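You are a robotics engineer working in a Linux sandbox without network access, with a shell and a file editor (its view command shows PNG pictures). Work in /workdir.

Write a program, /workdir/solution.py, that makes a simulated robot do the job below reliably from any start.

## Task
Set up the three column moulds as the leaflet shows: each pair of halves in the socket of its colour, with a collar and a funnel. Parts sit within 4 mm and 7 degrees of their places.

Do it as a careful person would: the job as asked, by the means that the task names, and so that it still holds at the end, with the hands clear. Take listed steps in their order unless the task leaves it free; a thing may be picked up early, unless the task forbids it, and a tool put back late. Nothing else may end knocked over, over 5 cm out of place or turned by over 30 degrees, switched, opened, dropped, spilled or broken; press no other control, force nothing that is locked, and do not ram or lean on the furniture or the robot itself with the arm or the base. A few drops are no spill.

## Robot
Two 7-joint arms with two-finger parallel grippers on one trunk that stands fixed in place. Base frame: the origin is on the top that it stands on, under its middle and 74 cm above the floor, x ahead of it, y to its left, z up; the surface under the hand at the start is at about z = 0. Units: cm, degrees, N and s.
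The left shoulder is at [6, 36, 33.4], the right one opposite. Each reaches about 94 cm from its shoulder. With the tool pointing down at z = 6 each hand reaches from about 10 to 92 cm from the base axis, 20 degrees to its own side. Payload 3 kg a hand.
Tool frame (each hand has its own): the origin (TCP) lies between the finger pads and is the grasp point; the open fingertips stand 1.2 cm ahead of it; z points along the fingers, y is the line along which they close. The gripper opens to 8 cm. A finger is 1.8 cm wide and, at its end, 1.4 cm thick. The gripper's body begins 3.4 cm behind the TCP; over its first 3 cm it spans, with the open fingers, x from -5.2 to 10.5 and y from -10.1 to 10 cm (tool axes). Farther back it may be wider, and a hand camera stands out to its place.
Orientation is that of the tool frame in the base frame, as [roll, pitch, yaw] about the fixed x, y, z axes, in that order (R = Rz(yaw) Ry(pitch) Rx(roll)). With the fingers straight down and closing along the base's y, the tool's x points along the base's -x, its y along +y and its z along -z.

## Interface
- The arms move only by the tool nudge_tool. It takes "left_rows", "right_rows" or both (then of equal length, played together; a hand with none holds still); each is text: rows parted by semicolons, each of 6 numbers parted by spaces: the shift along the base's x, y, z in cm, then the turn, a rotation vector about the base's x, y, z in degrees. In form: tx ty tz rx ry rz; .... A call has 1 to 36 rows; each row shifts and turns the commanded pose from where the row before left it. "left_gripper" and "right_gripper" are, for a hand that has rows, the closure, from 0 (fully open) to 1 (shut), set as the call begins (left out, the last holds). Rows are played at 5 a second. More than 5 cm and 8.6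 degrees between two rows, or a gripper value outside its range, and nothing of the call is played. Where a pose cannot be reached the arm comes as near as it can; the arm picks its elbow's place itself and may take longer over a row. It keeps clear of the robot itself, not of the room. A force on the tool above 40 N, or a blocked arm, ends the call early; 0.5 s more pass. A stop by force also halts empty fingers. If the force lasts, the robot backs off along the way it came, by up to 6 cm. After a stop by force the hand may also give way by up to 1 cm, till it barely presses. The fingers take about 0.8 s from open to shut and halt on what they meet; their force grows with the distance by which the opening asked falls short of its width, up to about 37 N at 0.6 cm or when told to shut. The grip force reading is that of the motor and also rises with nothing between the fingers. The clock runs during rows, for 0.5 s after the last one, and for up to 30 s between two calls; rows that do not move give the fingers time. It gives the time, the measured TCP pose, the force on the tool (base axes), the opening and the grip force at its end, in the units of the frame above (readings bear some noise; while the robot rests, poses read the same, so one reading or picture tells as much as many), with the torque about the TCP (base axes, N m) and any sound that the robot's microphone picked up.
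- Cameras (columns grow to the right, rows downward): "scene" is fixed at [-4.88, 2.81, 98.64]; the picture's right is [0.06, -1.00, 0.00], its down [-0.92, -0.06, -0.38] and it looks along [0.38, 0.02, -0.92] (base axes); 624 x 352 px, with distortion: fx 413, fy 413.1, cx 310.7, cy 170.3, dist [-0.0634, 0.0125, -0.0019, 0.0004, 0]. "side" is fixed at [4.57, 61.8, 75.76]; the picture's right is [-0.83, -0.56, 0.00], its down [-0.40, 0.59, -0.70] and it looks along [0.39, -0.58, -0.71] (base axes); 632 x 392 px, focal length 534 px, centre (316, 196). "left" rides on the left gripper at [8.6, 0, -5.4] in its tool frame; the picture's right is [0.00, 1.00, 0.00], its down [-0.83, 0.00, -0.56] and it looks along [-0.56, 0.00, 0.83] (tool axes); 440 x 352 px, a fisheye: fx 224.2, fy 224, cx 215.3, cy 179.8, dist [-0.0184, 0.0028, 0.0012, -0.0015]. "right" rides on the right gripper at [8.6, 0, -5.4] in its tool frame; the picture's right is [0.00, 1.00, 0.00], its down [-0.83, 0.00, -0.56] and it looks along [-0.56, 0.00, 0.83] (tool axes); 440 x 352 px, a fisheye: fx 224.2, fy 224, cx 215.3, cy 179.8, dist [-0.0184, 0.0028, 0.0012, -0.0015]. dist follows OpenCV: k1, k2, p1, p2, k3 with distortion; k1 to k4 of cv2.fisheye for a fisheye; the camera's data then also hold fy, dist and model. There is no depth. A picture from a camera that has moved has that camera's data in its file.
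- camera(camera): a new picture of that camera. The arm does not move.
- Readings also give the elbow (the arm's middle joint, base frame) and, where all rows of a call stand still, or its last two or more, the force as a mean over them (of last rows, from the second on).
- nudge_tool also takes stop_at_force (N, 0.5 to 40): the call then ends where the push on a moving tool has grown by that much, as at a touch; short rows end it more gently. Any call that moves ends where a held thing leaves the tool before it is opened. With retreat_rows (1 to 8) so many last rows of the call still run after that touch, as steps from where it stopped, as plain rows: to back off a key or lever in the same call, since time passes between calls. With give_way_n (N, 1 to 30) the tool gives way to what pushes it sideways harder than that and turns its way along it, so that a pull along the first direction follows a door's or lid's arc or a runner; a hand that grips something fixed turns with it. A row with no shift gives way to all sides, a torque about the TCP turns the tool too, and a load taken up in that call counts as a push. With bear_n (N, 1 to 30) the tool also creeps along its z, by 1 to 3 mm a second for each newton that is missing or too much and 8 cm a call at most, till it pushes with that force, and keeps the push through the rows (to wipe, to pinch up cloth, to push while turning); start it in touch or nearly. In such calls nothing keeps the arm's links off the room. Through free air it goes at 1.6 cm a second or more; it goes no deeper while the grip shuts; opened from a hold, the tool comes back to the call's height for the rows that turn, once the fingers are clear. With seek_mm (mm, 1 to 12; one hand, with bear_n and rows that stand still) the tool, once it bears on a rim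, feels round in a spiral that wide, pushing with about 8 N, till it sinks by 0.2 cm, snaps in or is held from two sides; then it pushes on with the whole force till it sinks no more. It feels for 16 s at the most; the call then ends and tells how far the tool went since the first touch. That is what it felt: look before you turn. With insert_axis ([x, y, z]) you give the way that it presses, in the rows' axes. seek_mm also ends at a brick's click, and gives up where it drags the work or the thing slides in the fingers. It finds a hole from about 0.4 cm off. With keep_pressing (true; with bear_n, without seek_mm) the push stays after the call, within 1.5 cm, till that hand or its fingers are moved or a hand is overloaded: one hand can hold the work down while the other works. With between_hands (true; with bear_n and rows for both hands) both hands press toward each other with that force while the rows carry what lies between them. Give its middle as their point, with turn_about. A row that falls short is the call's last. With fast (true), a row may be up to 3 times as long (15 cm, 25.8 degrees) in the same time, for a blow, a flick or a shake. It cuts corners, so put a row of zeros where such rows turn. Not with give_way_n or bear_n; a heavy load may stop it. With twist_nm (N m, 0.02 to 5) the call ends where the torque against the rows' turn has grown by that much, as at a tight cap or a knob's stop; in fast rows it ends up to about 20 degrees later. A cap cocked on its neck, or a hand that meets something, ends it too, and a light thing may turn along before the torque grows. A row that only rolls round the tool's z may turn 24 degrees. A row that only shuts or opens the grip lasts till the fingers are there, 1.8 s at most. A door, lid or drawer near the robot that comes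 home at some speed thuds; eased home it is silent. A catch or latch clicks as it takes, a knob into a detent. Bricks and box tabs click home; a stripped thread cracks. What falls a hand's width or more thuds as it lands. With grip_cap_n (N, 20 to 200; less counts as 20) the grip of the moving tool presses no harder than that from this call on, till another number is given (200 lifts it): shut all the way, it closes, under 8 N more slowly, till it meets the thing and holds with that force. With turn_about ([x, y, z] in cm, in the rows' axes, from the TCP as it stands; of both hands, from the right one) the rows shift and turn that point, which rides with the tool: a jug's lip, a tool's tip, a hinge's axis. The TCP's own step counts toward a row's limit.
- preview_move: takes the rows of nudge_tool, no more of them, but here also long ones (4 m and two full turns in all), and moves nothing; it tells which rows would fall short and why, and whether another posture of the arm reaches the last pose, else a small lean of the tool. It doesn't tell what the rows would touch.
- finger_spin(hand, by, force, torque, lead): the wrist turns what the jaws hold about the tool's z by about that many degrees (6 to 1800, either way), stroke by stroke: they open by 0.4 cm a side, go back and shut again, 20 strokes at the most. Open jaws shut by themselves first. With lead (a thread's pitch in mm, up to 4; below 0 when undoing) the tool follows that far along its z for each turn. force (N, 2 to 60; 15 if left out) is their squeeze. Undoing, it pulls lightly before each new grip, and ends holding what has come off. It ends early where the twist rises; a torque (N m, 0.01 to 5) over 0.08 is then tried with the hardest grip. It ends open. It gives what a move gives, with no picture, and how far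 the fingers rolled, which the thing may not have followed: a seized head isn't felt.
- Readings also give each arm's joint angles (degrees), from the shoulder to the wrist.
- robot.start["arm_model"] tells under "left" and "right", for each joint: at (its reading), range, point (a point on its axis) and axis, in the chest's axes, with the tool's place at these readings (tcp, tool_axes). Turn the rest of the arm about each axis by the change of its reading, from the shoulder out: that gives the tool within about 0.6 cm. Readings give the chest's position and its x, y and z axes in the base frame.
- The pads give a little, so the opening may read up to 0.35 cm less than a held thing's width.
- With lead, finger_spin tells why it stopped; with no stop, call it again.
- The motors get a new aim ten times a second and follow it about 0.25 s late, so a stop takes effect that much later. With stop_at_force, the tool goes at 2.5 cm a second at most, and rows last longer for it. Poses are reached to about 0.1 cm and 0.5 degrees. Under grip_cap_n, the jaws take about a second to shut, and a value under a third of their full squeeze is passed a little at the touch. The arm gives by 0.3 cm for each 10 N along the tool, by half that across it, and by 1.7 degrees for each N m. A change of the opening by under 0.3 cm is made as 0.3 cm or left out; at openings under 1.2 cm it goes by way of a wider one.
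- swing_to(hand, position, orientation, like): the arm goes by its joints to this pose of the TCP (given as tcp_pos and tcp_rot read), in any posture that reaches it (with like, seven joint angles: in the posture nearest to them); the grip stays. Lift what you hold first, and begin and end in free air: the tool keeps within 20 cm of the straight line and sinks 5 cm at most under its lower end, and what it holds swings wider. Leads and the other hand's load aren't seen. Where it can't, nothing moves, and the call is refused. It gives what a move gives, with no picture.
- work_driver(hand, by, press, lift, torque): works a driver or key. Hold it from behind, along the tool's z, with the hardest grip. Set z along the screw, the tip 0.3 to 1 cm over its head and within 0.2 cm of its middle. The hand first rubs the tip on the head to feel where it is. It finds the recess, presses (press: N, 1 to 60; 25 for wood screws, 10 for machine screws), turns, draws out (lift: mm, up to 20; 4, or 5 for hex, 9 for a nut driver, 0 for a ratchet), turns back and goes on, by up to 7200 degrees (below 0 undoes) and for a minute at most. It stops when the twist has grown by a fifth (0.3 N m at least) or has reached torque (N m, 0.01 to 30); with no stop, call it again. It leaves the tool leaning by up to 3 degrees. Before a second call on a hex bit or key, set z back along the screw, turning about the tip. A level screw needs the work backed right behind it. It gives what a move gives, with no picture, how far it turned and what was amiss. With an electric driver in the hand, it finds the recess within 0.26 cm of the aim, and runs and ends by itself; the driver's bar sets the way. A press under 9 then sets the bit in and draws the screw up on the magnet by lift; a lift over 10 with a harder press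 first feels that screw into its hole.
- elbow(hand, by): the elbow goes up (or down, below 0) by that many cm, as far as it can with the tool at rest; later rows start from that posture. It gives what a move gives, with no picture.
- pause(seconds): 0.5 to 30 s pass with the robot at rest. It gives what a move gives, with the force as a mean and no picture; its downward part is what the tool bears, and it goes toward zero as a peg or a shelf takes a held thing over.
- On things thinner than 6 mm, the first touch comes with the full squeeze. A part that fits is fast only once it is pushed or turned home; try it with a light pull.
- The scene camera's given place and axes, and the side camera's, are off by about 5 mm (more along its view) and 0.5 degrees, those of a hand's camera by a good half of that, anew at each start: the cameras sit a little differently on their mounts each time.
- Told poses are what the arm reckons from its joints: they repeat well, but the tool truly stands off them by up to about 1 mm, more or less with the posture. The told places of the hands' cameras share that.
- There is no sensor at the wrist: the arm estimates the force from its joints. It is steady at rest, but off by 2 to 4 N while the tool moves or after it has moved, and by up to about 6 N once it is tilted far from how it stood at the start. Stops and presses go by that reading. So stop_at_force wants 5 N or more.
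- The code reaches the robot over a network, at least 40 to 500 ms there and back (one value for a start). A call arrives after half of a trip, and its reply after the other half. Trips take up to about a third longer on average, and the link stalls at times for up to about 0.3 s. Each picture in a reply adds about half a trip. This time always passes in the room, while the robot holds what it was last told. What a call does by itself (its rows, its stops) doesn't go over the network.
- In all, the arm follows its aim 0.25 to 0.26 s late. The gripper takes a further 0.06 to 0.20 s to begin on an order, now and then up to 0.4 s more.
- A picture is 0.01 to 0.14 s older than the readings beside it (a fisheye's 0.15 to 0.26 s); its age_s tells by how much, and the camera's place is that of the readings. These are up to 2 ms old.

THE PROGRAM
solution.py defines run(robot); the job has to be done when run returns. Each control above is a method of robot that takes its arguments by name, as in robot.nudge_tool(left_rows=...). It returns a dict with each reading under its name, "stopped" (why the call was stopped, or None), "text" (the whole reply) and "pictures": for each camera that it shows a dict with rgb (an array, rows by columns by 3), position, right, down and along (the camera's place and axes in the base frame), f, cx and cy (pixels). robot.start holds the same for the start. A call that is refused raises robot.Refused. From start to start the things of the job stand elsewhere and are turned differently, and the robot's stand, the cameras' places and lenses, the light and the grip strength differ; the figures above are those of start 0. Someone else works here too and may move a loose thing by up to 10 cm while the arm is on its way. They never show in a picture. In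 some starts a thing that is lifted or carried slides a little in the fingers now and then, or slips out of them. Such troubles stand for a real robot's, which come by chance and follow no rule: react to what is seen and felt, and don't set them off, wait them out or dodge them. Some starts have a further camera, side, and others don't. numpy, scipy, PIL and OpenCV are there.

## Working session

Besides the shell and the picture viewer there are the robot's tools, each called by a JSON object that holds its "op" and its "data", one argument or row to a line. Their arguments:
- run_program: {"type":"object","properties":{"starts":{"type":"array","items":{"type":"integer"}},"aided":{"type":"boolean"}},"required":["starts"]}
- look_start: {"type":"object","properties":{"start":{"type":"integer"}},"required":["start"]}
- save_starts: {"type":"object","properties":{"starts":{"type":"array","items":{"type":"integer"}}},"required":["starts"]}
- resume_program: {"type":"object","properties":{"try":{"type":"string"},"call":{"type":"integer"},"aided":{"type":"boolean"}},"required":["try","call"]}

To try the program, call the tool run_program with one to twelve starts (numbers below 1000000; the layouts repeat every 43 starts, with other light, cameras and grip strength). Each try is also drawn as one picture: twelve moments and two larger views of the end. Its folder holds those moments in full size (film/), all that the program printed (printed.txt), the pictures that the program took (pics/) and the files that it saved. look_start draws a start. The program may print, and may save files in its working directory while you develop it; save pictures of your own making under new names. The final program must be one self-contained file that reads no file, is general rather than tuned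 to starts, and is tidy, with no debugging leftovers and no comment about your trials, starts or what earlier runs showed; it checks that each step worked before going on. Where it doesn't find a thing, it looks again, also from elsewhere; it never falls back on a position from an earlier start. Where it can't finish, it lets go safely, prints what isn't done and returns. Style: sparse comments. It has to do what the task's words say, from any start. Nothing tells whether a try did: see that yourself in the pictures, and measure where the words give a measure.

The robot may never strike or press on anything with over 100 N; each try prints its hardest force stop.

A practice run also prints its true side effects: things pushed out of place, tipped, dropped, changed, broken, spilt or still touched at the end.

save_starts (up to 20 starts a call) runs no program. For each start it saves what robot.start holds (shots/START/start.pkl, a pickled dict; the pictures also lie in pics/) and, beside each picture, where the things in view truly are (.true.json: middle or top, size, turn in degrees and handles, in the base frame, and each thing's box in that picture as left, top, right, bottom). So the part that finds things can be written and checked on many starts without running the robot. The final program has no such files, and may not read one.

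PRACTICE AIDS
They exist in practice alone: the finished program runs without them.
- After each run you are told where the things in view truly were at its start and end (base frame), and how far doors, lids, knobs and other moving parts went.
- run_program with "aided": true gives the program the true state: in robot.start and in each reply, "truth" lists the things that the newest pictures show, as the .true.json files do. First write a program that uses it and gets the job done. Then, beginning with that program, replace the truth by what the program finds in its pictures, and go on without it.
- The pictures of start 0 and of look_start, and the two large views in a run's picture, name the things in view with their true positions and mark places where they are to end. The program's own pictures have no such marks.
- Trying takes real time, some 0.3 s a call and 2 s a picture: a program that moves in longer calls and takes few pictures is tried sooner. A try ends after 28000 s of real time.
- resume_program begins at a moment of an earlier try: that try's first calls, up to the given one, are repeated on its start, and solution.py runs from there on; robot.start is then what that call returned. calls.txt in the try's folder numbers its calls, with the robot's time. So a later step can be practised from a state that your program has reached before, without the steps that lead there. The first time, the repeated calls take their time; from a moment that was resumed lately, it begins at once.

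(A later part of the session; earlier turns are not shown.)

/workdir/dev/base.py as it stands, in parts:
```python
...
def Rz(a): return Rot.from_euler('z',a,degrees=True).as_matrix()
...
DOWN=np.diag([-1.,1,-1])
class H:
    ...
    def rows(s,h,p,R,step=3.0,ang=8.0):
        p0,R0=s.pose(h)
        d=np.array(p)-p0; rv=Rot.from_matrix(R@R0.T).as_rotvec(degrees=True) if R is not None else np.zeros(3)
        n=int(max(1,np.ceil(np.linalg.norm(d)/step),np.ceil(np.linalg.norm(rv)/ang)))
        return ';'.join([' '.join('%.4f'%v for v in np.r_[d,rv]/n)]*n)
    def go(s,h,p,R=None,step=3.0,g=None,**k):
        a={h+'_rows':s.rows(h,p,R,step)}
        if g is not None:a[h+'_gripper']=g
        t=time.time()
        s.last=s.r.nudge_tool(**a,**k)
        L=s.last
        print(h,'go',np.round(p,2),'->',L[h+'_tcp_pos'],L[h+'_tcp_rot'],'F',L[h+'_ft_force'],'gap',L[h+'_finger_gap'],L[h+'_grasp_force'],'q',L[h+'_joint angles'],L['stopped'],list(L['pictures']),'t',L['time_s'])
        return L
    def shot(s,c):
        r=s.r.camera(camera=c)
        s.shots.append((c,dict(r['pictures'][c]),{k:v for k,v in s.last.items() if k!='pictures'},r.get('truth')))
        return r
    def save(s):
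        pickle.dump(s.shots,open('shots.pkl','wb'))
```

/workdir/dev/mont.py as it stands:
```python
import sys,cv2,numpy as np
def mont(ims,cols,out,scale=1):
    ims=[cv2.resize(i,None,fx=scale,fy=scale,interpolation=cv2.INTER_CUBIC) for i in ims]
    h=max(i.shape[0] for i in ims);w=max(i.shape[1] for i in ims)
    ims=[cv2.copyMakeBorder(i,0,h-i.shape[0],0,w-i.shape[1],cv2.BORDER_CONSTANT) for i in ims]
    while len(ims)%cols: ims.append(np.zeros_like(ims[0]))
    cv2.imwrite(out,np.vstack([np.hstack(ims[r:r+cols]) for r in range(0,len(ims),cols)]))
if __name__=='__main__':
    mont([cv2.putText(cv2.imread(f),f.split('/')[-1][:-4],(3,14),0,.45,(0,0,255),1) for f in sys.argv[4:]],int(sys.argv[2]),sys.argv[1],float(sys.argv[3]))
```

View /workdir/tmp/b.png

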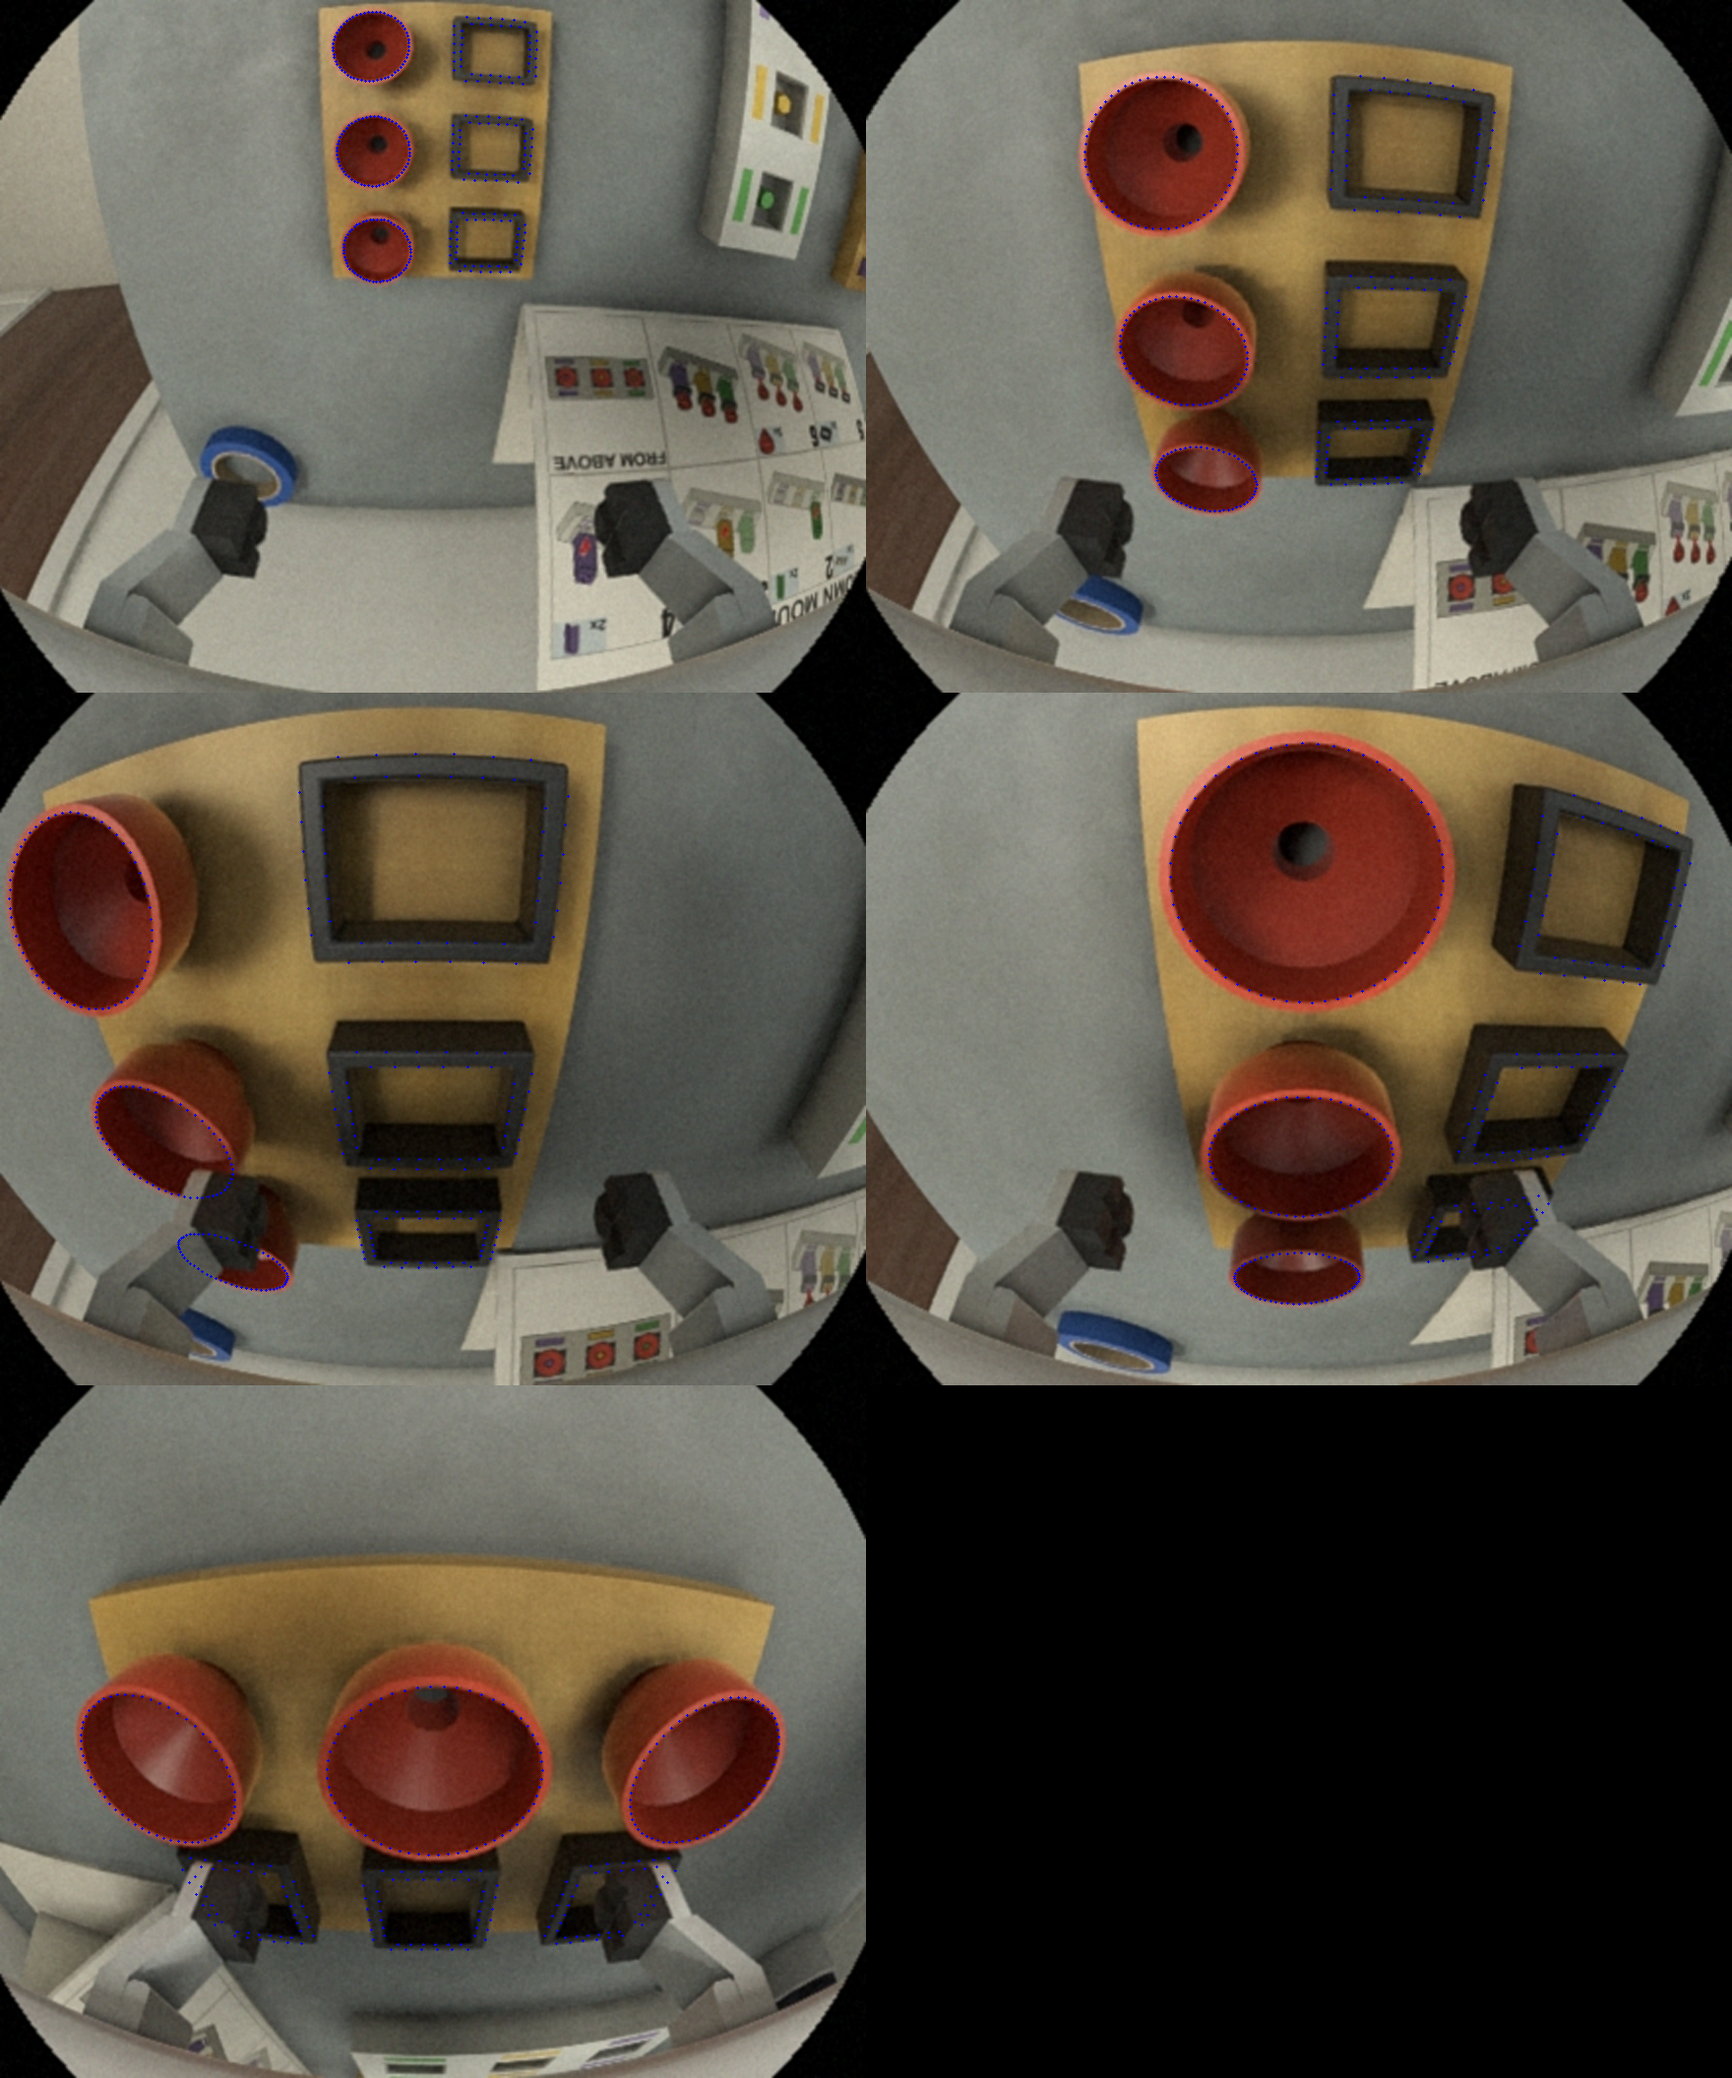

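```bash
cd /workdir; cat > dev/kin0.py <<'E'
SIGN={'left':np.array([-1,1,-1,-1,-1,-1,-1.]),'right':np.array([1,1,1,-1,1,-1,1.])}
OFFS=np.array([0,0,0,0,0,180,0.])
BASE={'left':np.array([6,36,0.]),'right':np.array([6,-36,0.])}
LO=np.array([-164,-99,-164,6,-164,-33,-209.]);HI=np.array([164,99,164,174,164,179,119.])
DH=[(0,33.3,0),(0,0,-90),(0,31.6,90),(8.25,0,90),(-8.25,38.4,-90),(0,0,90),(8.8,20.7,90)]
def link(i,t):
    a,d,al=DH[i];ca,sa=np.cos(np.radians(al)),np.sin(np.radians(al));c,s=np.cos(t),np.sin(t)
    T=np.zeros(np.shape(t)+(4,4));T[...,0,0]=c;T[...,0,1]=-s;T[...,0,3]=a
    T[...,1,0]=s*ca;T[...,1,1]=c*ca;T[...,1,2]=-sa;T[...,1,3]=-d*sa
    T[...,2,0]=s*sa;T[...,2,1]=c*sa;T[...,2,2]=ca;T[...,2,3]=d*ca;T[...,3,3]=1
    return T
FLIP=np.diag([-1,-1,1,1.])
def frames(h,q):
    t=np.radians(np.asarray(q)*SIGN[h]+OFFS);T=np.eye(4);T[:3,3]=BASE[h]+[0,0,.1];out=[]
    for i in range(7): T=T@link(i,t[...,i]);out.append(T)
    out[6]=out[6]@FLIP
    return out
def ik(h,T,q7=np.arange(-208,119,3.)):
    F6=T@FLIP@np.linalg.inv(link(6,np.radians(q7*SIGN[h][6])))
    S=BASE[h]+[0,0,33.4];v=np.einsum('nji,nj->ni',F6[:,:3,:3],S-F6[:,:3,3]);L2=(v*v).sum(1)
    a,b=np.hypot(31.6,8.25),np.hypot(38.4,8.25)
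    with np.errstate(invalid='ignore'):
        t4=np.arccos((a*a+b*b-L2)/(2*a*b))-np.pi-np.arctan2(8.25,31.6)-np.arctan2(8.25,38.4)
        s4=np.einsum('nji,j->ni',link(3,t4)[:,:3,:3],[-8.25,0,-31.6])
        sx,sz=s4[:,0]+8.25,s4[:,1]-38.4
        out=[]
        for sg in(1,-1):
            t6=np.arctan2(v[:,0],v[:,1])+sg*np.arccos(sz/np.hypot(v[:,0],v[:,1]))
            s5=np.einsum('nij,nj->ni',link(5,t6)[:,:3,:3],v)
            t5=np.arctan2(-s5[:,1]*np.sign(sx),s5[:,0]*np.sign(sx))
            R=F6[:,:3,:3]@np.swapaxes((link(3,t4)@link(4,t5)@link(5,t6))[:,:3,:3],1,2)
            for s2 in(1,-1):
                t=np.c_[np.arctan2(s2*R[:,1,2],s2*R[:,0,2]),s2*np.arccos(R[:,2,2]),np.arctan2(s2*R[:,2,1],-s2*R[:,2,0]),t4,t5,t6]
                q=(np.degrees(t)-OFFS[:6])*SIGN[h][:6];q=(q+180)%360-180
                out.append(np.c_[q,q7])
        q=np.vstack(out);return q[np.all((q>LO)&(q<HI),1)]
def pose(p,R):
    T=np.eye(4);T[:3,:3]=R;T[:3,3]=p;return T
E
cat dev/base.py dev/kin0.py > tmp/k.py; cat >> tmp/k.py <<'E'
np.set_printoptions(precision=2,suppress=True,linewidth=150)
for h,q,p,r in[('left',[-41.7, -72.7, 82.6, 170.6, 80.1, 74.3, -122.4],[32.54, 27.51, 13.98],[-180.0, 0.3, 89.7]),('right',[118.1, 25.1, -79.2, 167.7, 74.2, 25.6, -32.8],[33.49, -27.34, 7.0],[-179.9, -0.1, -179.9]),('right',[22.74, -3.39, 4.89, 131.91, 0.34, 51.48, 27.39],[50.6, -12.61, 27.24],[-180.0, 0.0, -179.9])]:
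    T=frames(h,q)[6];print(T[:3,3],p,Rot.from_matrix(T[:3,:3]).as_euler('xyz',degrees=True),r)
    Q=ik(h,T,np.array([q[6]]));print(Q)
    Q=ik(h,T);print(len(Q),np.abs(frames(h,Q)[6]-T).max() if len(Q) else None)
E
python3 tmp/k.py
```

```text
[32.57 27.5  13.99] [32.54, 27.51, 13.98] [180.     0.31  89.68] [-180.0, 0.3, 89.7]
[[ 138.3   72.7  -97.4  170.6   80.1   74.3 -122.4]
 [ -41.7  -72.7   82.6  170.6   80.1   74.3 -122.4]]
36 4.973799150320701e-14
[ 33.48 -27.35   6.99] [33.49, -27.34, 7.0] [-179.87   -0.07 -179.85] [-179.9, -0.1, -179.9]
[[135.45  97.   -75.17 167.7  105.8   93.71 -32.8 ]
 [-44.55 -97.   104.83 167.7  105.8   93.71 -32.8 ]
 [118.1   25.1  -79.2  167.7   74.2   25.6  -32.8 ]
 [-61.9  -25.1  100.8  167.7   74.2   25.6  -32.8 ]]
107 6.394884621840902e-14
[ 50.59 -12.63  27.26] [50.6, -12.61, 27.24] [-179.97    0.   -179.98] [-180.0, 0.0, -179.9]
[[ 22.74  -3.39   4.89 131.91   0.34  51.48  27.39]]
67 8.171241461241152e-14
```

```bash
cd /workdir; cat dev/base.py dev/kin0.py > tmp/k.py; cat >> tmp/k.py <<'E'
import json,sys
sys.path.insert(0,'dev')
from mont import mont
SP={0:[(0,-8,0,6),(0,-3,0,6),(0,0,-12,6),(0,0,-17,6)],1:[(0,0,3,6),(0,0,8,6),(0,-12,0,6),(0,-17,0,6)],2:[(0,0,-6,5),(0,0,-10,6),(8,6,0,5.5),(8,2,0,5.5)],
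3:[(0,0,2,5.5),(0,0,6,5.5),(-8,9.5,0,6),(-8,6,0,5.5)],4:[(0,5.5,0,6),(0,7.5,0,6),(0,0,-22,6),(0,5,-18,5),(0,8,-14,3),(0,8.5,-10,3),(0,9.5,-5,3)],5:[(0,0,0,5),(8.8,3.5,0,4.5),(8.8,-1,0,4.5)],6:[(0,0,-13,4.5),(0,7.5,-7,3),(0,-7.5,-7,3),(8.6,0,-5.4,2)]}
def proj(pic,P):
    X=(np.array(P,float)-pic['position'])@np.array([pic['right'],pic['down'],pic['along']]).T
    u,_=cv2.projectPoints(X,np.zeros(3),np.zeros(3),np.array([[pic['f'],0,pic['cx']],[0,pic.get('fy',pic['f']),pic['cy']],[0,0,1]]),np.array(pic.get('dist',np.zeros(5)),float));return u[:,0],X[:,2]
ims=[]
for s in(7,22,33,13,26,41):
    st=pickle.load(open(f'shots/{s}/start.pkl','rb'));pic=st['pictures']['scene'];im=cv2.resize(pic['rgb'][:,:,::-1],None,fx=1.5,fy=1.5);print(s,pic['position'])
    def line(P,c):
        u,_=proj(pic,P);cv2.polylines(im,[(u*1.5).astype(np.int32)],False,c,1)
    for h in SIGN:
        F=frames(h,st[h+'_joint angles'])
        for i,L in SP.items():
            L=np.array(L,float);u,z=proj(pic,L[:,:3]@F[i][:3,:3].T+F[i][:3,3])
            for a,b,r in zip(u,z,L[:,3]): cv2.circle(im,tuple((a*1.5).astype(int)),int(1.5*r*pic['f']/b),(0,0,255),1)
        b=BASE[h];line([b+d for d in[(7.2,9.5,0),(7.2,-9.5,0),(-15.4,-9.5,0),(-15.4,9.5,0),(7.2,9.5,0)]],(255,0,0))
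    line([(0,0,z) for z in range(0,90,10)],(0,255,0));line([(5*np.cos(a),5*np.sin(a),0) for a in np.linspace(0,6.3,20)],(0,255,0))
    t=[t for t in json.load(open(f'shots/{s}/pics/000_scene.true.json'))['things'] if 'leaflet' in t['name']]
    if t:
        t=t[0];line(np.array([(21,-9.65,0),(-21,-9.65,0),(-21,9.65,26.5),(21,9.65,26.5),(21,-9.65,0),(21,9.65,0)])@Rz(t['yaw']).T+[*t['centre'][:2],0],(255,0,255))
    ims.append(im)
mont(ims,2,'tmp/a.png')
P=np.array([[pickle.load(open(f'shots/{s}/start.pkl','rb'))['pictures'][c]['position'] for c in('scene','side')] for s in range(60)]);print(P.min(0),P.max(0))
print({(c,pickle.load(open(f'shots/{s}/start.pkl','rb'))['pictures'][c]['rgb'].shape,pickle.load(open(f'shots/{s}/start.pkl','rb'))['pictures'][c].get('model')) for s in range(60) for c in('scene','side','left','right')})
F=np.array([[pickle.load(open(f'shots/{s}/start.pkl','rb'))['pictures'][c]['f'] for c in('scene','side','left','right')] for s in range(60)]);print(F.min(0),F.max(0))
E
python3 tmp/k.py
```

```text
7 [-12.54   5.3  135.55]
22 [ 19.13  -1.12 104.87]
33 [ 22.79  -4.43 105.6 ]
13 [ 19.95  -4.76 108.4 ]
26 [-14.52   8.85 135.29]
41 [ -8.87  14.75 131.19]
[[ -15.22  -17.96   88.35]
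 [ -32.49 -114.67   34.1 ]] [[ 22.79  21.92 145.61]
 [ 60.67 107.83 151.13]]
{('left', (352, 440, 3), 'fisheye'), ('right', (352, 440, 3), 'fisheye'), ('side', (392, 632, 3), None), ('scene', (352, 624, 3), 'radial')}
[243.7 401.  224.2 224.2] [462.2 538.5 224.2 224.2]
```

View /workdir/tmp/a.png

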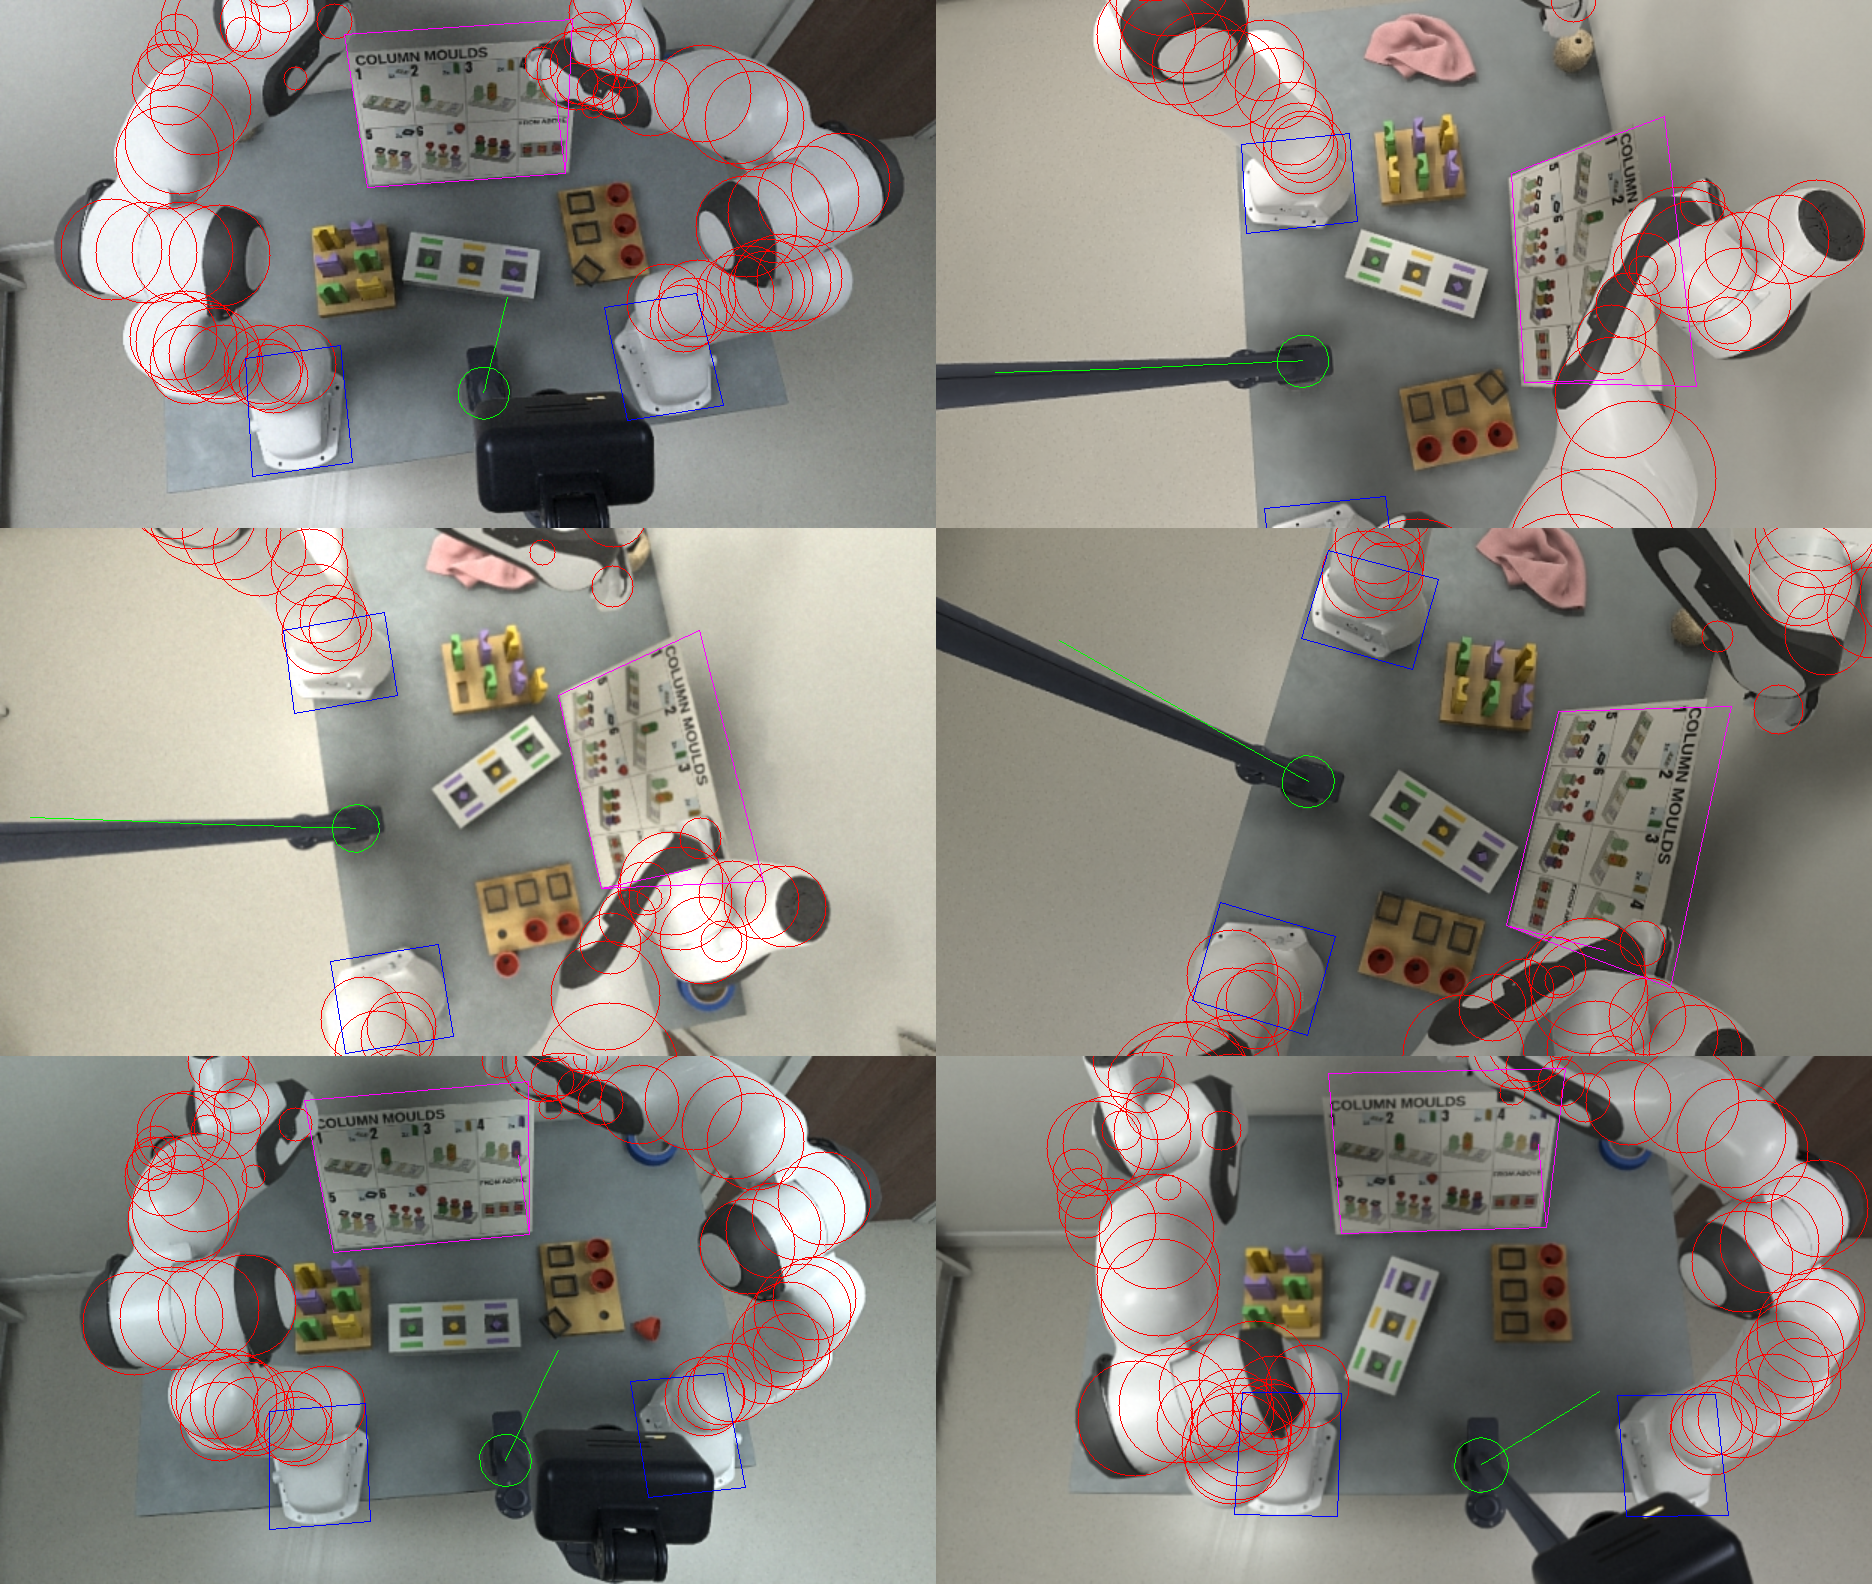

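```bash
cd /workdir; cat > dev/e2.py <<'E'
def run(robot):
    h=H(robot)
    def show(tag,a):
        L=h.last;print(tag,L[a+'_tcp_pos'],L[a+'_tcp_rot'],'F',L[a+'_ft_force'],'q',L[a+'_joint angles'],L['stopped'],'t',L['time_s'])
    def swing(a,q):
        T=frames(a,q)[6]
        try:
            h.last=robot.swing_to(hand=a,position=[float(v) for v in T[:3,3]],orientation=[float(v) for v in Rot.from_matrix(T[:3,:3]).as_euler('xyz',degrees=True)],like=[float(v) for v in q])
            show('swing %s %s'%(np.round(q,1),np.round(T[:3,3],2)),a)
        except robot.Refused as e: print('refused',np.round(q,1),e)
    def best(a,p,R):
        Q=ik(a,pose(p,R));m=np.minimum(Q-LO,HI-Q).min(1);c=np.abs(Q-h.last[a+'_joint angles']).sum(1)-10*np.minimum(m,15);return Q[c.argmin()]
    def pv(a,p,R):
        r=robot.preview_move(**{a+'_rows':h.rows(a,p,R,1000,1000)});print('  pv',a,p,r['text'])
    swing('left',[0,-25,0,125,0,80,0]);print(h.last['text'])
    swing('left',[0,-30,-45,120,0,80,0])
    swing('left',[0,-30,-90,120,-25,70,0])
    h.last=robot.pause(seconds=.5);show('pause','left')
    h.shot('left');h.shot('scene')
    swing('right',[22,-20,0,125,0,75,20])
    swing('right',best('right',[28,0,30],Rz(90)@DOWN))
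    for d in('0.05 0 0 0 0 0',)*3+('0 0 0 0 0 0',)+('-0.05 0 0 0 0 0',)*3+('0 0 0 0.2 0 0',)*3+('0 0 0 0 0 0',):
        h.last=robot.nudge_tool(right_rows=d);show(d,'right')
    h.go('right',[26,0,20],Rz(90)@DOWN)
    for i in range(2): h.last=robot.pause(seconds=.5);show('pause','right')
    h.last=robot.nudge_tool(right_rows='0 0 0 0 0 0');show('zero','right')
    h.go('right',[22,-8,12],Rz(90)@DOWN);h.shot('right')
    for y in(0,3,6):
        for z in(12,8):
            r=robot.preview_move(right_rows=f'0 {8+y} {z-12} 0 0 0;-22 0 0 0 0 0');print('pole',y,z,r['text'])
    h.go('right',[16,-5,14],Rz(90)@DOWN);h.shot('right')
    h.go('right',[24,0,14],Rz(170)@DOWN);h.shot('right')
    h.go('right',[24,0,30],Rz(170)@DOWN)
    for yaw in(0,180):
        swing('right',best('right',[30,20,30],Rz(yaw)@DOWN))
        for y in(24,31,36,41):
            for z in(11.3,24):
                r=robot.preview_move(right_rows=f'0 {y-20} {z-30} 0 0 0;-20 0 0 0 0 0');print('base',yaw,y,z,r['text'])
    h.shot('scene');h.shot('side')
    h.save()
E
cat dev/base.py dev/kin0.py dev/e2.py > solution.py
```

```text
(no output)
```

{"op": "run_program", "data": {
  "starts": [0]
}}

```text
start 0: the program ran to its end; ended at 52 s after 56 calls; force stops 0; side effects: none; picture: runs/006_start0/film.png
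truly, at the start (base frame, cm): column stand middle [25.8, 4.0, 1.7], turned 180.0 degrees; green column half middle [26.9, 31.1, 6.3], turned -90.0 degrees; green column half middle [32.5, 23.9, 6.3], turned -90.0 degrees; column collar middle [26.9, -19.9, 2.4], turned -90.0 degrees; pouring funnel middle [26.9, -27.3, 2.6], turned 90.0 degrees; yellow column half middle [26.9, 23.9, 6.3], turned 90.0 degrees; yellow column half middle [38.1, 31.1, 6.3], turned -90.0 degrees; column collar middle [33.5, -19.9, 2.4], turned -90.0 degrees; pouring funnel middle [33.5, -27.3, 2.6], turned 90.0 degrees; purple column half middle [32.5, 31.1, 6.3], turned 90.0 degrees; purple column half middle [38.1, 23.9, 6.3], turned 90.0 degrees; column collar middle [40.1, -19.9, 2.4], turned -90.0 degrees; pouring funnel middle [40.1, -27.3, 2.6], turned 90.0 degrees; column mould leaflet middle [56.4, 4.5, 13.3], turned -92.0 degrees; funnel holder middle [33.5, -23.5, 0.8], turned -90.0 degrees; shell holder middle [32.5, 27.5, 1.4], turned -90.0 degrees
truly, at the end (base frame, cm): column stand middle [25.8, 4.0, 1.7], turned 180.0 degrees; green column half middle [26.9, 31.1, 6.3], turned -90.0 degrees; green column half middle [32.5, 23.9, 6.3], turned -90.0 degrees; column collar middle [26.9, -19.9, 2.4], turned -90.0 degrees; pouring funnel middle [26.9, -27.3, 2.6], turned 90.0 degrees; yellow column half middle [26.9, 23.9, 6.3], turned 90.0 degrees; yellow column half middle [38.1, 31.1, 6.3], turned -90.0 degrees; column collar middle [33.5, -19.9, 2.4], turned -90.0 degrees; pouring funnel middle [33.5, -27.3, 2.6], turned 90.0 degrees; purple column half middle [32.5, 31.1, 6.3], turned 90.0 degrees; purple column half middle [38.1, 23.9, 6.3], turned 90.0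 degrees; column collar middle [40.1, -19.9, 2.4], turned -90.0 degrees; pouring funnel middle [40.1, -27.3, 2.6], turned 90.0 degrees; shell holder middle [32.5, 27.5, 1.4], turned -90.0 degrees; column mould leaflet middle [56.4, 4.5, 13.3], turned -92.0 degrees; pink face cloth middle [36.0, 54.4, 1.8], its own corners [[33.5, 56.0, 0.3], [23.4, 53.6, 0.5], [27.4, 51.9, 2.3], [43.0, 46.6, 0.3]], 36% lying open
sture reaches the last pose from here)
base 0 31 24 right hand would fall short: row 2 (row 2: the arm would meet the other arm; short by 13.3 cm and 0.0 degrees; no clear posture reaches the last pose from here)
base 0 36 11.3 right hand would fall short: row 2 (row 2: the arm would meet the other arm; short by 15.0 cm and 0.0 degrees; no clear posture reaches the last pose from here)
base 0 36 24 right hand would fall short: row 2 (row 2: the arm would meet the other arm; short by 14.1 cm and 0.0 degrees; no clear posture reaches the last pose from here)
base 0 41 11.3 right hand would fall short: row 2 (row 2: the arm would meet the other arm; short by 16.0 cm and 0.0 degrees; no clear posture reaches the last pose from here)
base 0 41 24 right hand would fall short: row 1, 2 (row 1: the arm is stretched; short by 0.9 cm and 0.0 degrees; no clear posture reaches the last pose from here)
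swing [  77.1   12.3  -11.   107.6    2.7   60.3 -115. ] [30. 20. 30.] [29.96, 19.99, 29.98] [179.9, -0.1, -0.1] F [-1.5, -0.8, -1.0] q [74.1, 12.2, -7.7, 107.6, 1.7, 60.4, -114.3] None t 49.9
base 180 24 11.3 right hand would fall short: row 2 (row 2: the arm would meet the robot's body; short by 8.0 cm and 0.0 degrees; no clear posture reaches the last pose from here)
base 180 24 24 right hand would fall short: row 2 (row 2: the arm would meet the other arm; short by 6.8 cm and 0.0 degrees; no clear posture reaches the last pose from here)
base 180 31 11.3 right hand would fall short: row 2 (row 2: the arm would meet the other arm; short by 9.0 cm and 0.0 degrees; no clear posture reaches the last pose from here)
base 180 31 24 right hand would fall short: row 2 (row 2: the arm would meet the other arm; short by 8.0 cm and 0.0 degrees; no clear posture reaches the last pose from here)
base 180 36 11.3 right hand would fall short: row 2 (row 2: the arm would meet the other arm; short by 13.8 cm and 0.0 degrees; no clear posture reaches the last pose from here)
base 180 36 24 right hand would fall short: row 2 (row 2: the arm would meet the other arm; short by 9.0 cm and 0.0 degrees; no clear posture reaches the last pose from here)
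base 180 41 11.3 right hand would fall short: row 2 (row 2: the arm would meet the other arm; short by 16.0 cm and 0.0 degrees; no clear posture reaches the last pose from here)
base 180 41 24 right hand would fall short: row 1, 2 (row 1: the arm is stretched; short by 0.9 cm and 0.0 degrees; no clear posture reaches the last pose from here)
```

```bash
cd /workdir; cut -c1-260 runs/006_start0/printed.txt | grep -v '^right_\|^left_\|^chest' | head -48; cd runs/006_start0/pics; ls | grep png; python3 ../../../dev/mont.py ../../../tmp/a.png 3 1 $(ls *.png | grep -v ^000)
```

```text
swing [  0 -25   0 125   0  80   0] [48.17 36.   46.28] [48.15, 36.04, 46.27] [-179.9, 0.1, -180.0] F [0.5, -0.9, -0.1] q [-0.2, -25.1, 0.1, 125.1, 0.1, 79.9, -0.1] None t 1.3
time_s: 1.3
swing [  0 -30 -45 120   0  80   0] [36.13 69.11 47.43] [36.14, 69.09, 47.39] [-159.4, 2.0, -138.5] F [0.5, -1.4, 0.3] q [-1.5, -29.2, -43.9, 120.0, 0.9, 80.1, -1.0] None t 4.2
swing [  0 -30 -90 120 -25  70   0] [ 0.5  87.47 29.03] [0.52, 87.39, 29.02] [-171.9, -5.9, -103.0] F [1.2, -0.5, 1.5] q [-0.3, -28.7, -90.2, 120.3, -23.5, 69.5, -0.9] None t 6.4
pause [0.56, 87.4, 28.99] [-172.0, -6.0, -103.1] F [1.0, -0.4, 1.5] q [0.0, -28.6, -90.3, 120.2, -23.6, 69.5, -0.9] None t 7.6
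swing [ 22 -20   0 125   0  75  20] [ 47.7  -19.15  43.25] [47.81, -19.02, 43.24] [179.9, -0.1, -178.3] F [-1.5, -1.0, -0.6] q [22.7, -19.7, -0.6, 124.7, -0.1, 75.1, 20.5] None t 10.5
swing [ 59.9 -19.6  -1.3 144.5  -0.5  55.  -31. ] [28. -0. 30.] [28.04, 0.04, 29.95] [-179.9, 0.1, -89.9] F [-0.2, -1.1, 0.0] q [60.2, -19.5, -1.6, 144.6, -0.7, 54.7, -31.0] None t 12.6
0.05 0 0 0 0 0 [28.07, -0.05, 29.95] [-179.9, 0.2, -90.1] F [0.1, -0.7, 0.0] q [60.1, -19.7, -1.6, 144.7, -0.6, 54.7, -31.0] None t 14.2
0.05 0 0 0 0 0 [28.07, -0.05, 29.96] [-179.9, 0.2, -90.1] F [0.1, -0.7, 0.0] q [60.1, -19.7, -1.6, 144.7, -0.6, 54.7, -31.0] None t 15.2
0.05 0 0 0 0 0 [28.18, -0.03, 29.98] [-179.9, 0.2, -90.1] F [0.2, -0.1, -0.4] q [60.1, -19.5, -1.7, 144.6, -0.6, 54.7, -31.1] None t 16.1
0 0 0 0 0 0 [28.18, -0.03, 29.97] [-179.9, 0.2, -90.1] F [0.2, -0.1, -0.4] q [60.1, -19.5, -1.7, 144.6, -0.6, 54.7, -31.1] None t 17.0
-0.05 0 0 0 0 0 [28.18, -0.03, 29.97] [-179.9, 0.2, -90.1] F [0.3, -0.1, -0.4] q [60.1, -19.5, -1.7, 144.6, -0.6, 54.7, -31.1] None t 17.9
-0.05 0 0 0 0 0 [28.04, -0.03, 29.94] [-179.9, 0.2, -90.1] F [0.3, -0.8, -0.6] q [60.1, -19.7, -1.6, 144.7, -0.6, 54.7, -31.0] None t 18.9
-0.05 0 0 0 0 0 [28.05, -0.03, 29.95] [-179.9, 0.2, -90.1] F [0.3, -0.9, -0.6] q [60.1, -19.6, -1.6, 144.7, -0.6, 54.7, -31.0] None t 19.8
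0 0 0 0.2 0 0 [28.05, -0.03, 29.95] [-179.9, 0.2, -90.1] F [0.3, -0.8, -0.6] q [60.1, -19.6, -1.6, 144.7, -0.6, 54.7, -31.0] None t 20.7
0 0 0 0.2 0 0 [28.05, -0.03, 29.95] [-179.9, 0.2, -90.1] F [0.3, -0.8, -0.6] q [60.1, -19.6, -1.6, 144.7, -0.6, 54.7, -31.0] None t 21.6
0 0 0 0.2 0 0 [27.99, -0.03, 30.04] [-179.9, 0.7, -90.0] F [0.1, -0.5, -1.2] q [60.2, -20.0, -1.7, 145.0, -0.3, 54.3, -31.2] None t 22.5
0 0 0 0 0 0 [28.0, -0.04, 30.04] [180.0, 0.7, -90.1] F [0.2, -0.5, -1.4] q [60.2, -20.0, -1.7, 145.0, -0.3, 54.3, -31.2] None t 23.4
right go [26  0 20] -> [25.96, 0.03, 19.96] [-179.9, 0.0, -90.1] F [0.4, -0.6, -0.1] gap 8.0 0.0 q [60.4, -10.5, 0.6, 152.8, 0.1, 37.7, -29.0] None [] t 24.9
pause [25.98, 0.02, 19.93] [180.0, 0.0, -90.1] F [0.1, -0.7, -0.2] q [60.4, -10.5, 0.6, 152.8, 0.1, 37.6, -29.1] None t 26.1
pause [25.98, 0.02, 19.93] [180.0, 0.0, -90.1] F [0.1, -0.7, -0.1] q [60.4, -10.5, 0.6, 152.8, 0.1, 37.6, -29.1] None t 27.4
zero [25.98, 0.01, 19.93] [180.0, 0.0, -90.1] F [0.1, -0.7, -0.2] q [60.4, -10.5, 0.6, 152.8, 0.1, 37.6, -29.1] None t 28.4
right go [22 -8 12] -> [22.03, -8.04, 12.04] [-179.9, 0.1, -90.1] F [-0.8, -0.2, -0.8] gap 8.0 0.1 q [59.6, -10.3, 0.7, 170.3, 0.3, 19.9, -29.9] None [] t 29.9
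pole 0 12 right hand would fall short: row 2 (row 2: the arm would meet the robot's body; short by 10.6 cm and 0.0 degrees; no clear posture reaches the last pose from here)
pole 0 8 right hand would fall short: row 2 (row 2: the arm would meet the robot's body; short by 11.6 cm and 0.0 degrees; no clear posture reaches the last pose from here)
pole 3 12 right hand would fall short: row 2 (row 2: the arm would meet the robot's body; short by 9.9 cm and 0.0 degrees; no clear posture reaches the last pose from here)
pole 3 8 right hand would fall short: row 2 (row 2: the arm would meet the robot's body; short by 10.7 cm and 0.0 degrees; no clear posture reaches the last pose from here)
pole 6 12 right hand would fall short: row 2 (row 2: the arm would meet the robot's body; short by 6.3 cm and 0.0 degrees; no clear posture reaches the last pose from here; it does with the tool turned by [-21.0, 21.0, 0.0] degrees about the base axes)
pole 6 8 right hand would fall short: row 2 (row 2: the arm would meet the robot's body; short by 2.2 cm and 0.0 degrees; no clear posture reaches the last pose from here; it does with the tool turned by [-21.0, 21.0, 0.0] degrees about the base axes)
right go [16 -5 14] -> [15.93, -4.9, 14.01] [-179.9, 0.0, -89.7] F [-0.7, -1.3, -0.6] gap 8.0 0.0 q [65.8, -14.4, 7.8, 169.4, 4.2, 24.9, -20.9] None [] t 32.9
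right go [24  0 14] -> [24.16, 0.01, 13.98] [179.4, -0.1, -10.1] F [-1.1, -0.8, -1.5] gap 8.0 0.1 q [68.0, -2.3, -4.9, 155.4, -0.9, 27.4, -106.0] None [] t 35.9
right go [24  0 30] -> [23.87, -0.07, 30.05] [-179.4, -0.1, -9.9] F [-1.0, 0.0, -1.2] gap 8.0 0.0 q [70.4, -23.9, -6.7, 148.3, -3.2, 54.9, -104.0] None [] t 38.2
swing [ 77.1  12.3 -11.  107.6   2.7  60.3  65. ] [30. 20. 30.] [29.97, 20.01, 29.97] [-179.8, 0.2, -180.0] F [-0.2, -1.3, 0.4] q [77.5, 12.4, -11.3, 107.6, 2.4, 60.4, 65.2] None t 43.0
base 0 24 11.3 right hand would fall short: row 2 (row 2: the arm would meet the robot's body; short by 7.6 cm and 0.0 degrees; no clear posture reaches the last pose from here)
base 0 24 24 right hand would fall short: row 2 (row 2: the arm would meet the other arm; short by 11.6 cm and 0.0 degrees; no clear posture reaches the last pose from here)
base 0 31 11.3 right hand would fall short: row 2 (row 2: the arm would meet the other arm; short by 13.4 cm and 0.0 degrees; no clear posture reaches the last pose from here)
base 0 31 24 right hand would fall short: row 2 (row 2: the arm would meet the other arm; short by 13.3 cm and 0.0 degrees; no clear posture reaches the last pose from here)
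base 0 36 11.3 right hand would fall short: row 2 (row 2: the arm would meet the other arm; short by 15.0 cm and 0.0 degrees; no clear posture reaches the last pose from here)
base 0 36 24 right hand would fall short: row 2 (row 2: the arm would meet the other arm; short by 14.1 cm and 0.0 degrees; no clear posture reaches the last pose from here)
base 0 41 11.3 right hand would fall short: row 2 (row 2: the arm would meet the other arm; short by 16.0 cm and 0.0 degrees; no clear posture reaches the last pose from here)
base 0 41 24 right hand would fall short: row 1, 2 (row 1: the arm is stretched; short by 0.9 cm and 0.0 degrees; no clear posture reaches the last pose from here)
swing [  77.1   12.3  -11.   107.6    2.7   60.3 -115. ] [30. 20. 30.] [29.96, 19.99, 29.98] [179.9, -0.1, -0.1] F [-1.5, -0.8, -1.0] q [74.1, 12.2, -7.7, 107.6, 1.7, 60.4, -114.3] None t 49.9
base 180 24 11.3 right hand would fall short: row 2 (row 2: the arm would meet the robot's body; short by 8.0 cm and 0.0 degrees; no clear posture reaches the last pose from here)
base 180 24 24 right hand would fall short: row 2 (row 2: the arm would meet the other arm; short by 6.8 cm and 0.0 degrees; no clear posture reaches the last pose from here)
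base 180 31 11.3 right hand would fall short: row 2 (row 2: the arm would meet the other arm; short by 9.0 cm and 0.0 degrees; no clear posture reaches the last pose from here)
base 180 31 24 right hand would fall short: row 2 (row 2: the arm would meet the other arm; short by 8.0 cm and 0.0 degrees; no clear posture reaches the last pose from here)
base 180 36 11.3 right hand would fall short: row 2 (row 2: the arm would meet the other arm; short by 13.8 cm and 0.0 degrees; no clear posture reaches the last pose from here)
base 180 36 24 right hand would fall short: row 2 (row 2: the arm would meet the other arm; short by 9.0 cm and 0.0 degrees; no clear posture reaches the last pose from here)
000_left.png
000_right.png
000_scene.png
000_side.png
006_left.png
007_scene.png
029_right.png
038_right.png
041_right.png
063_scene.png
064_side.png
```

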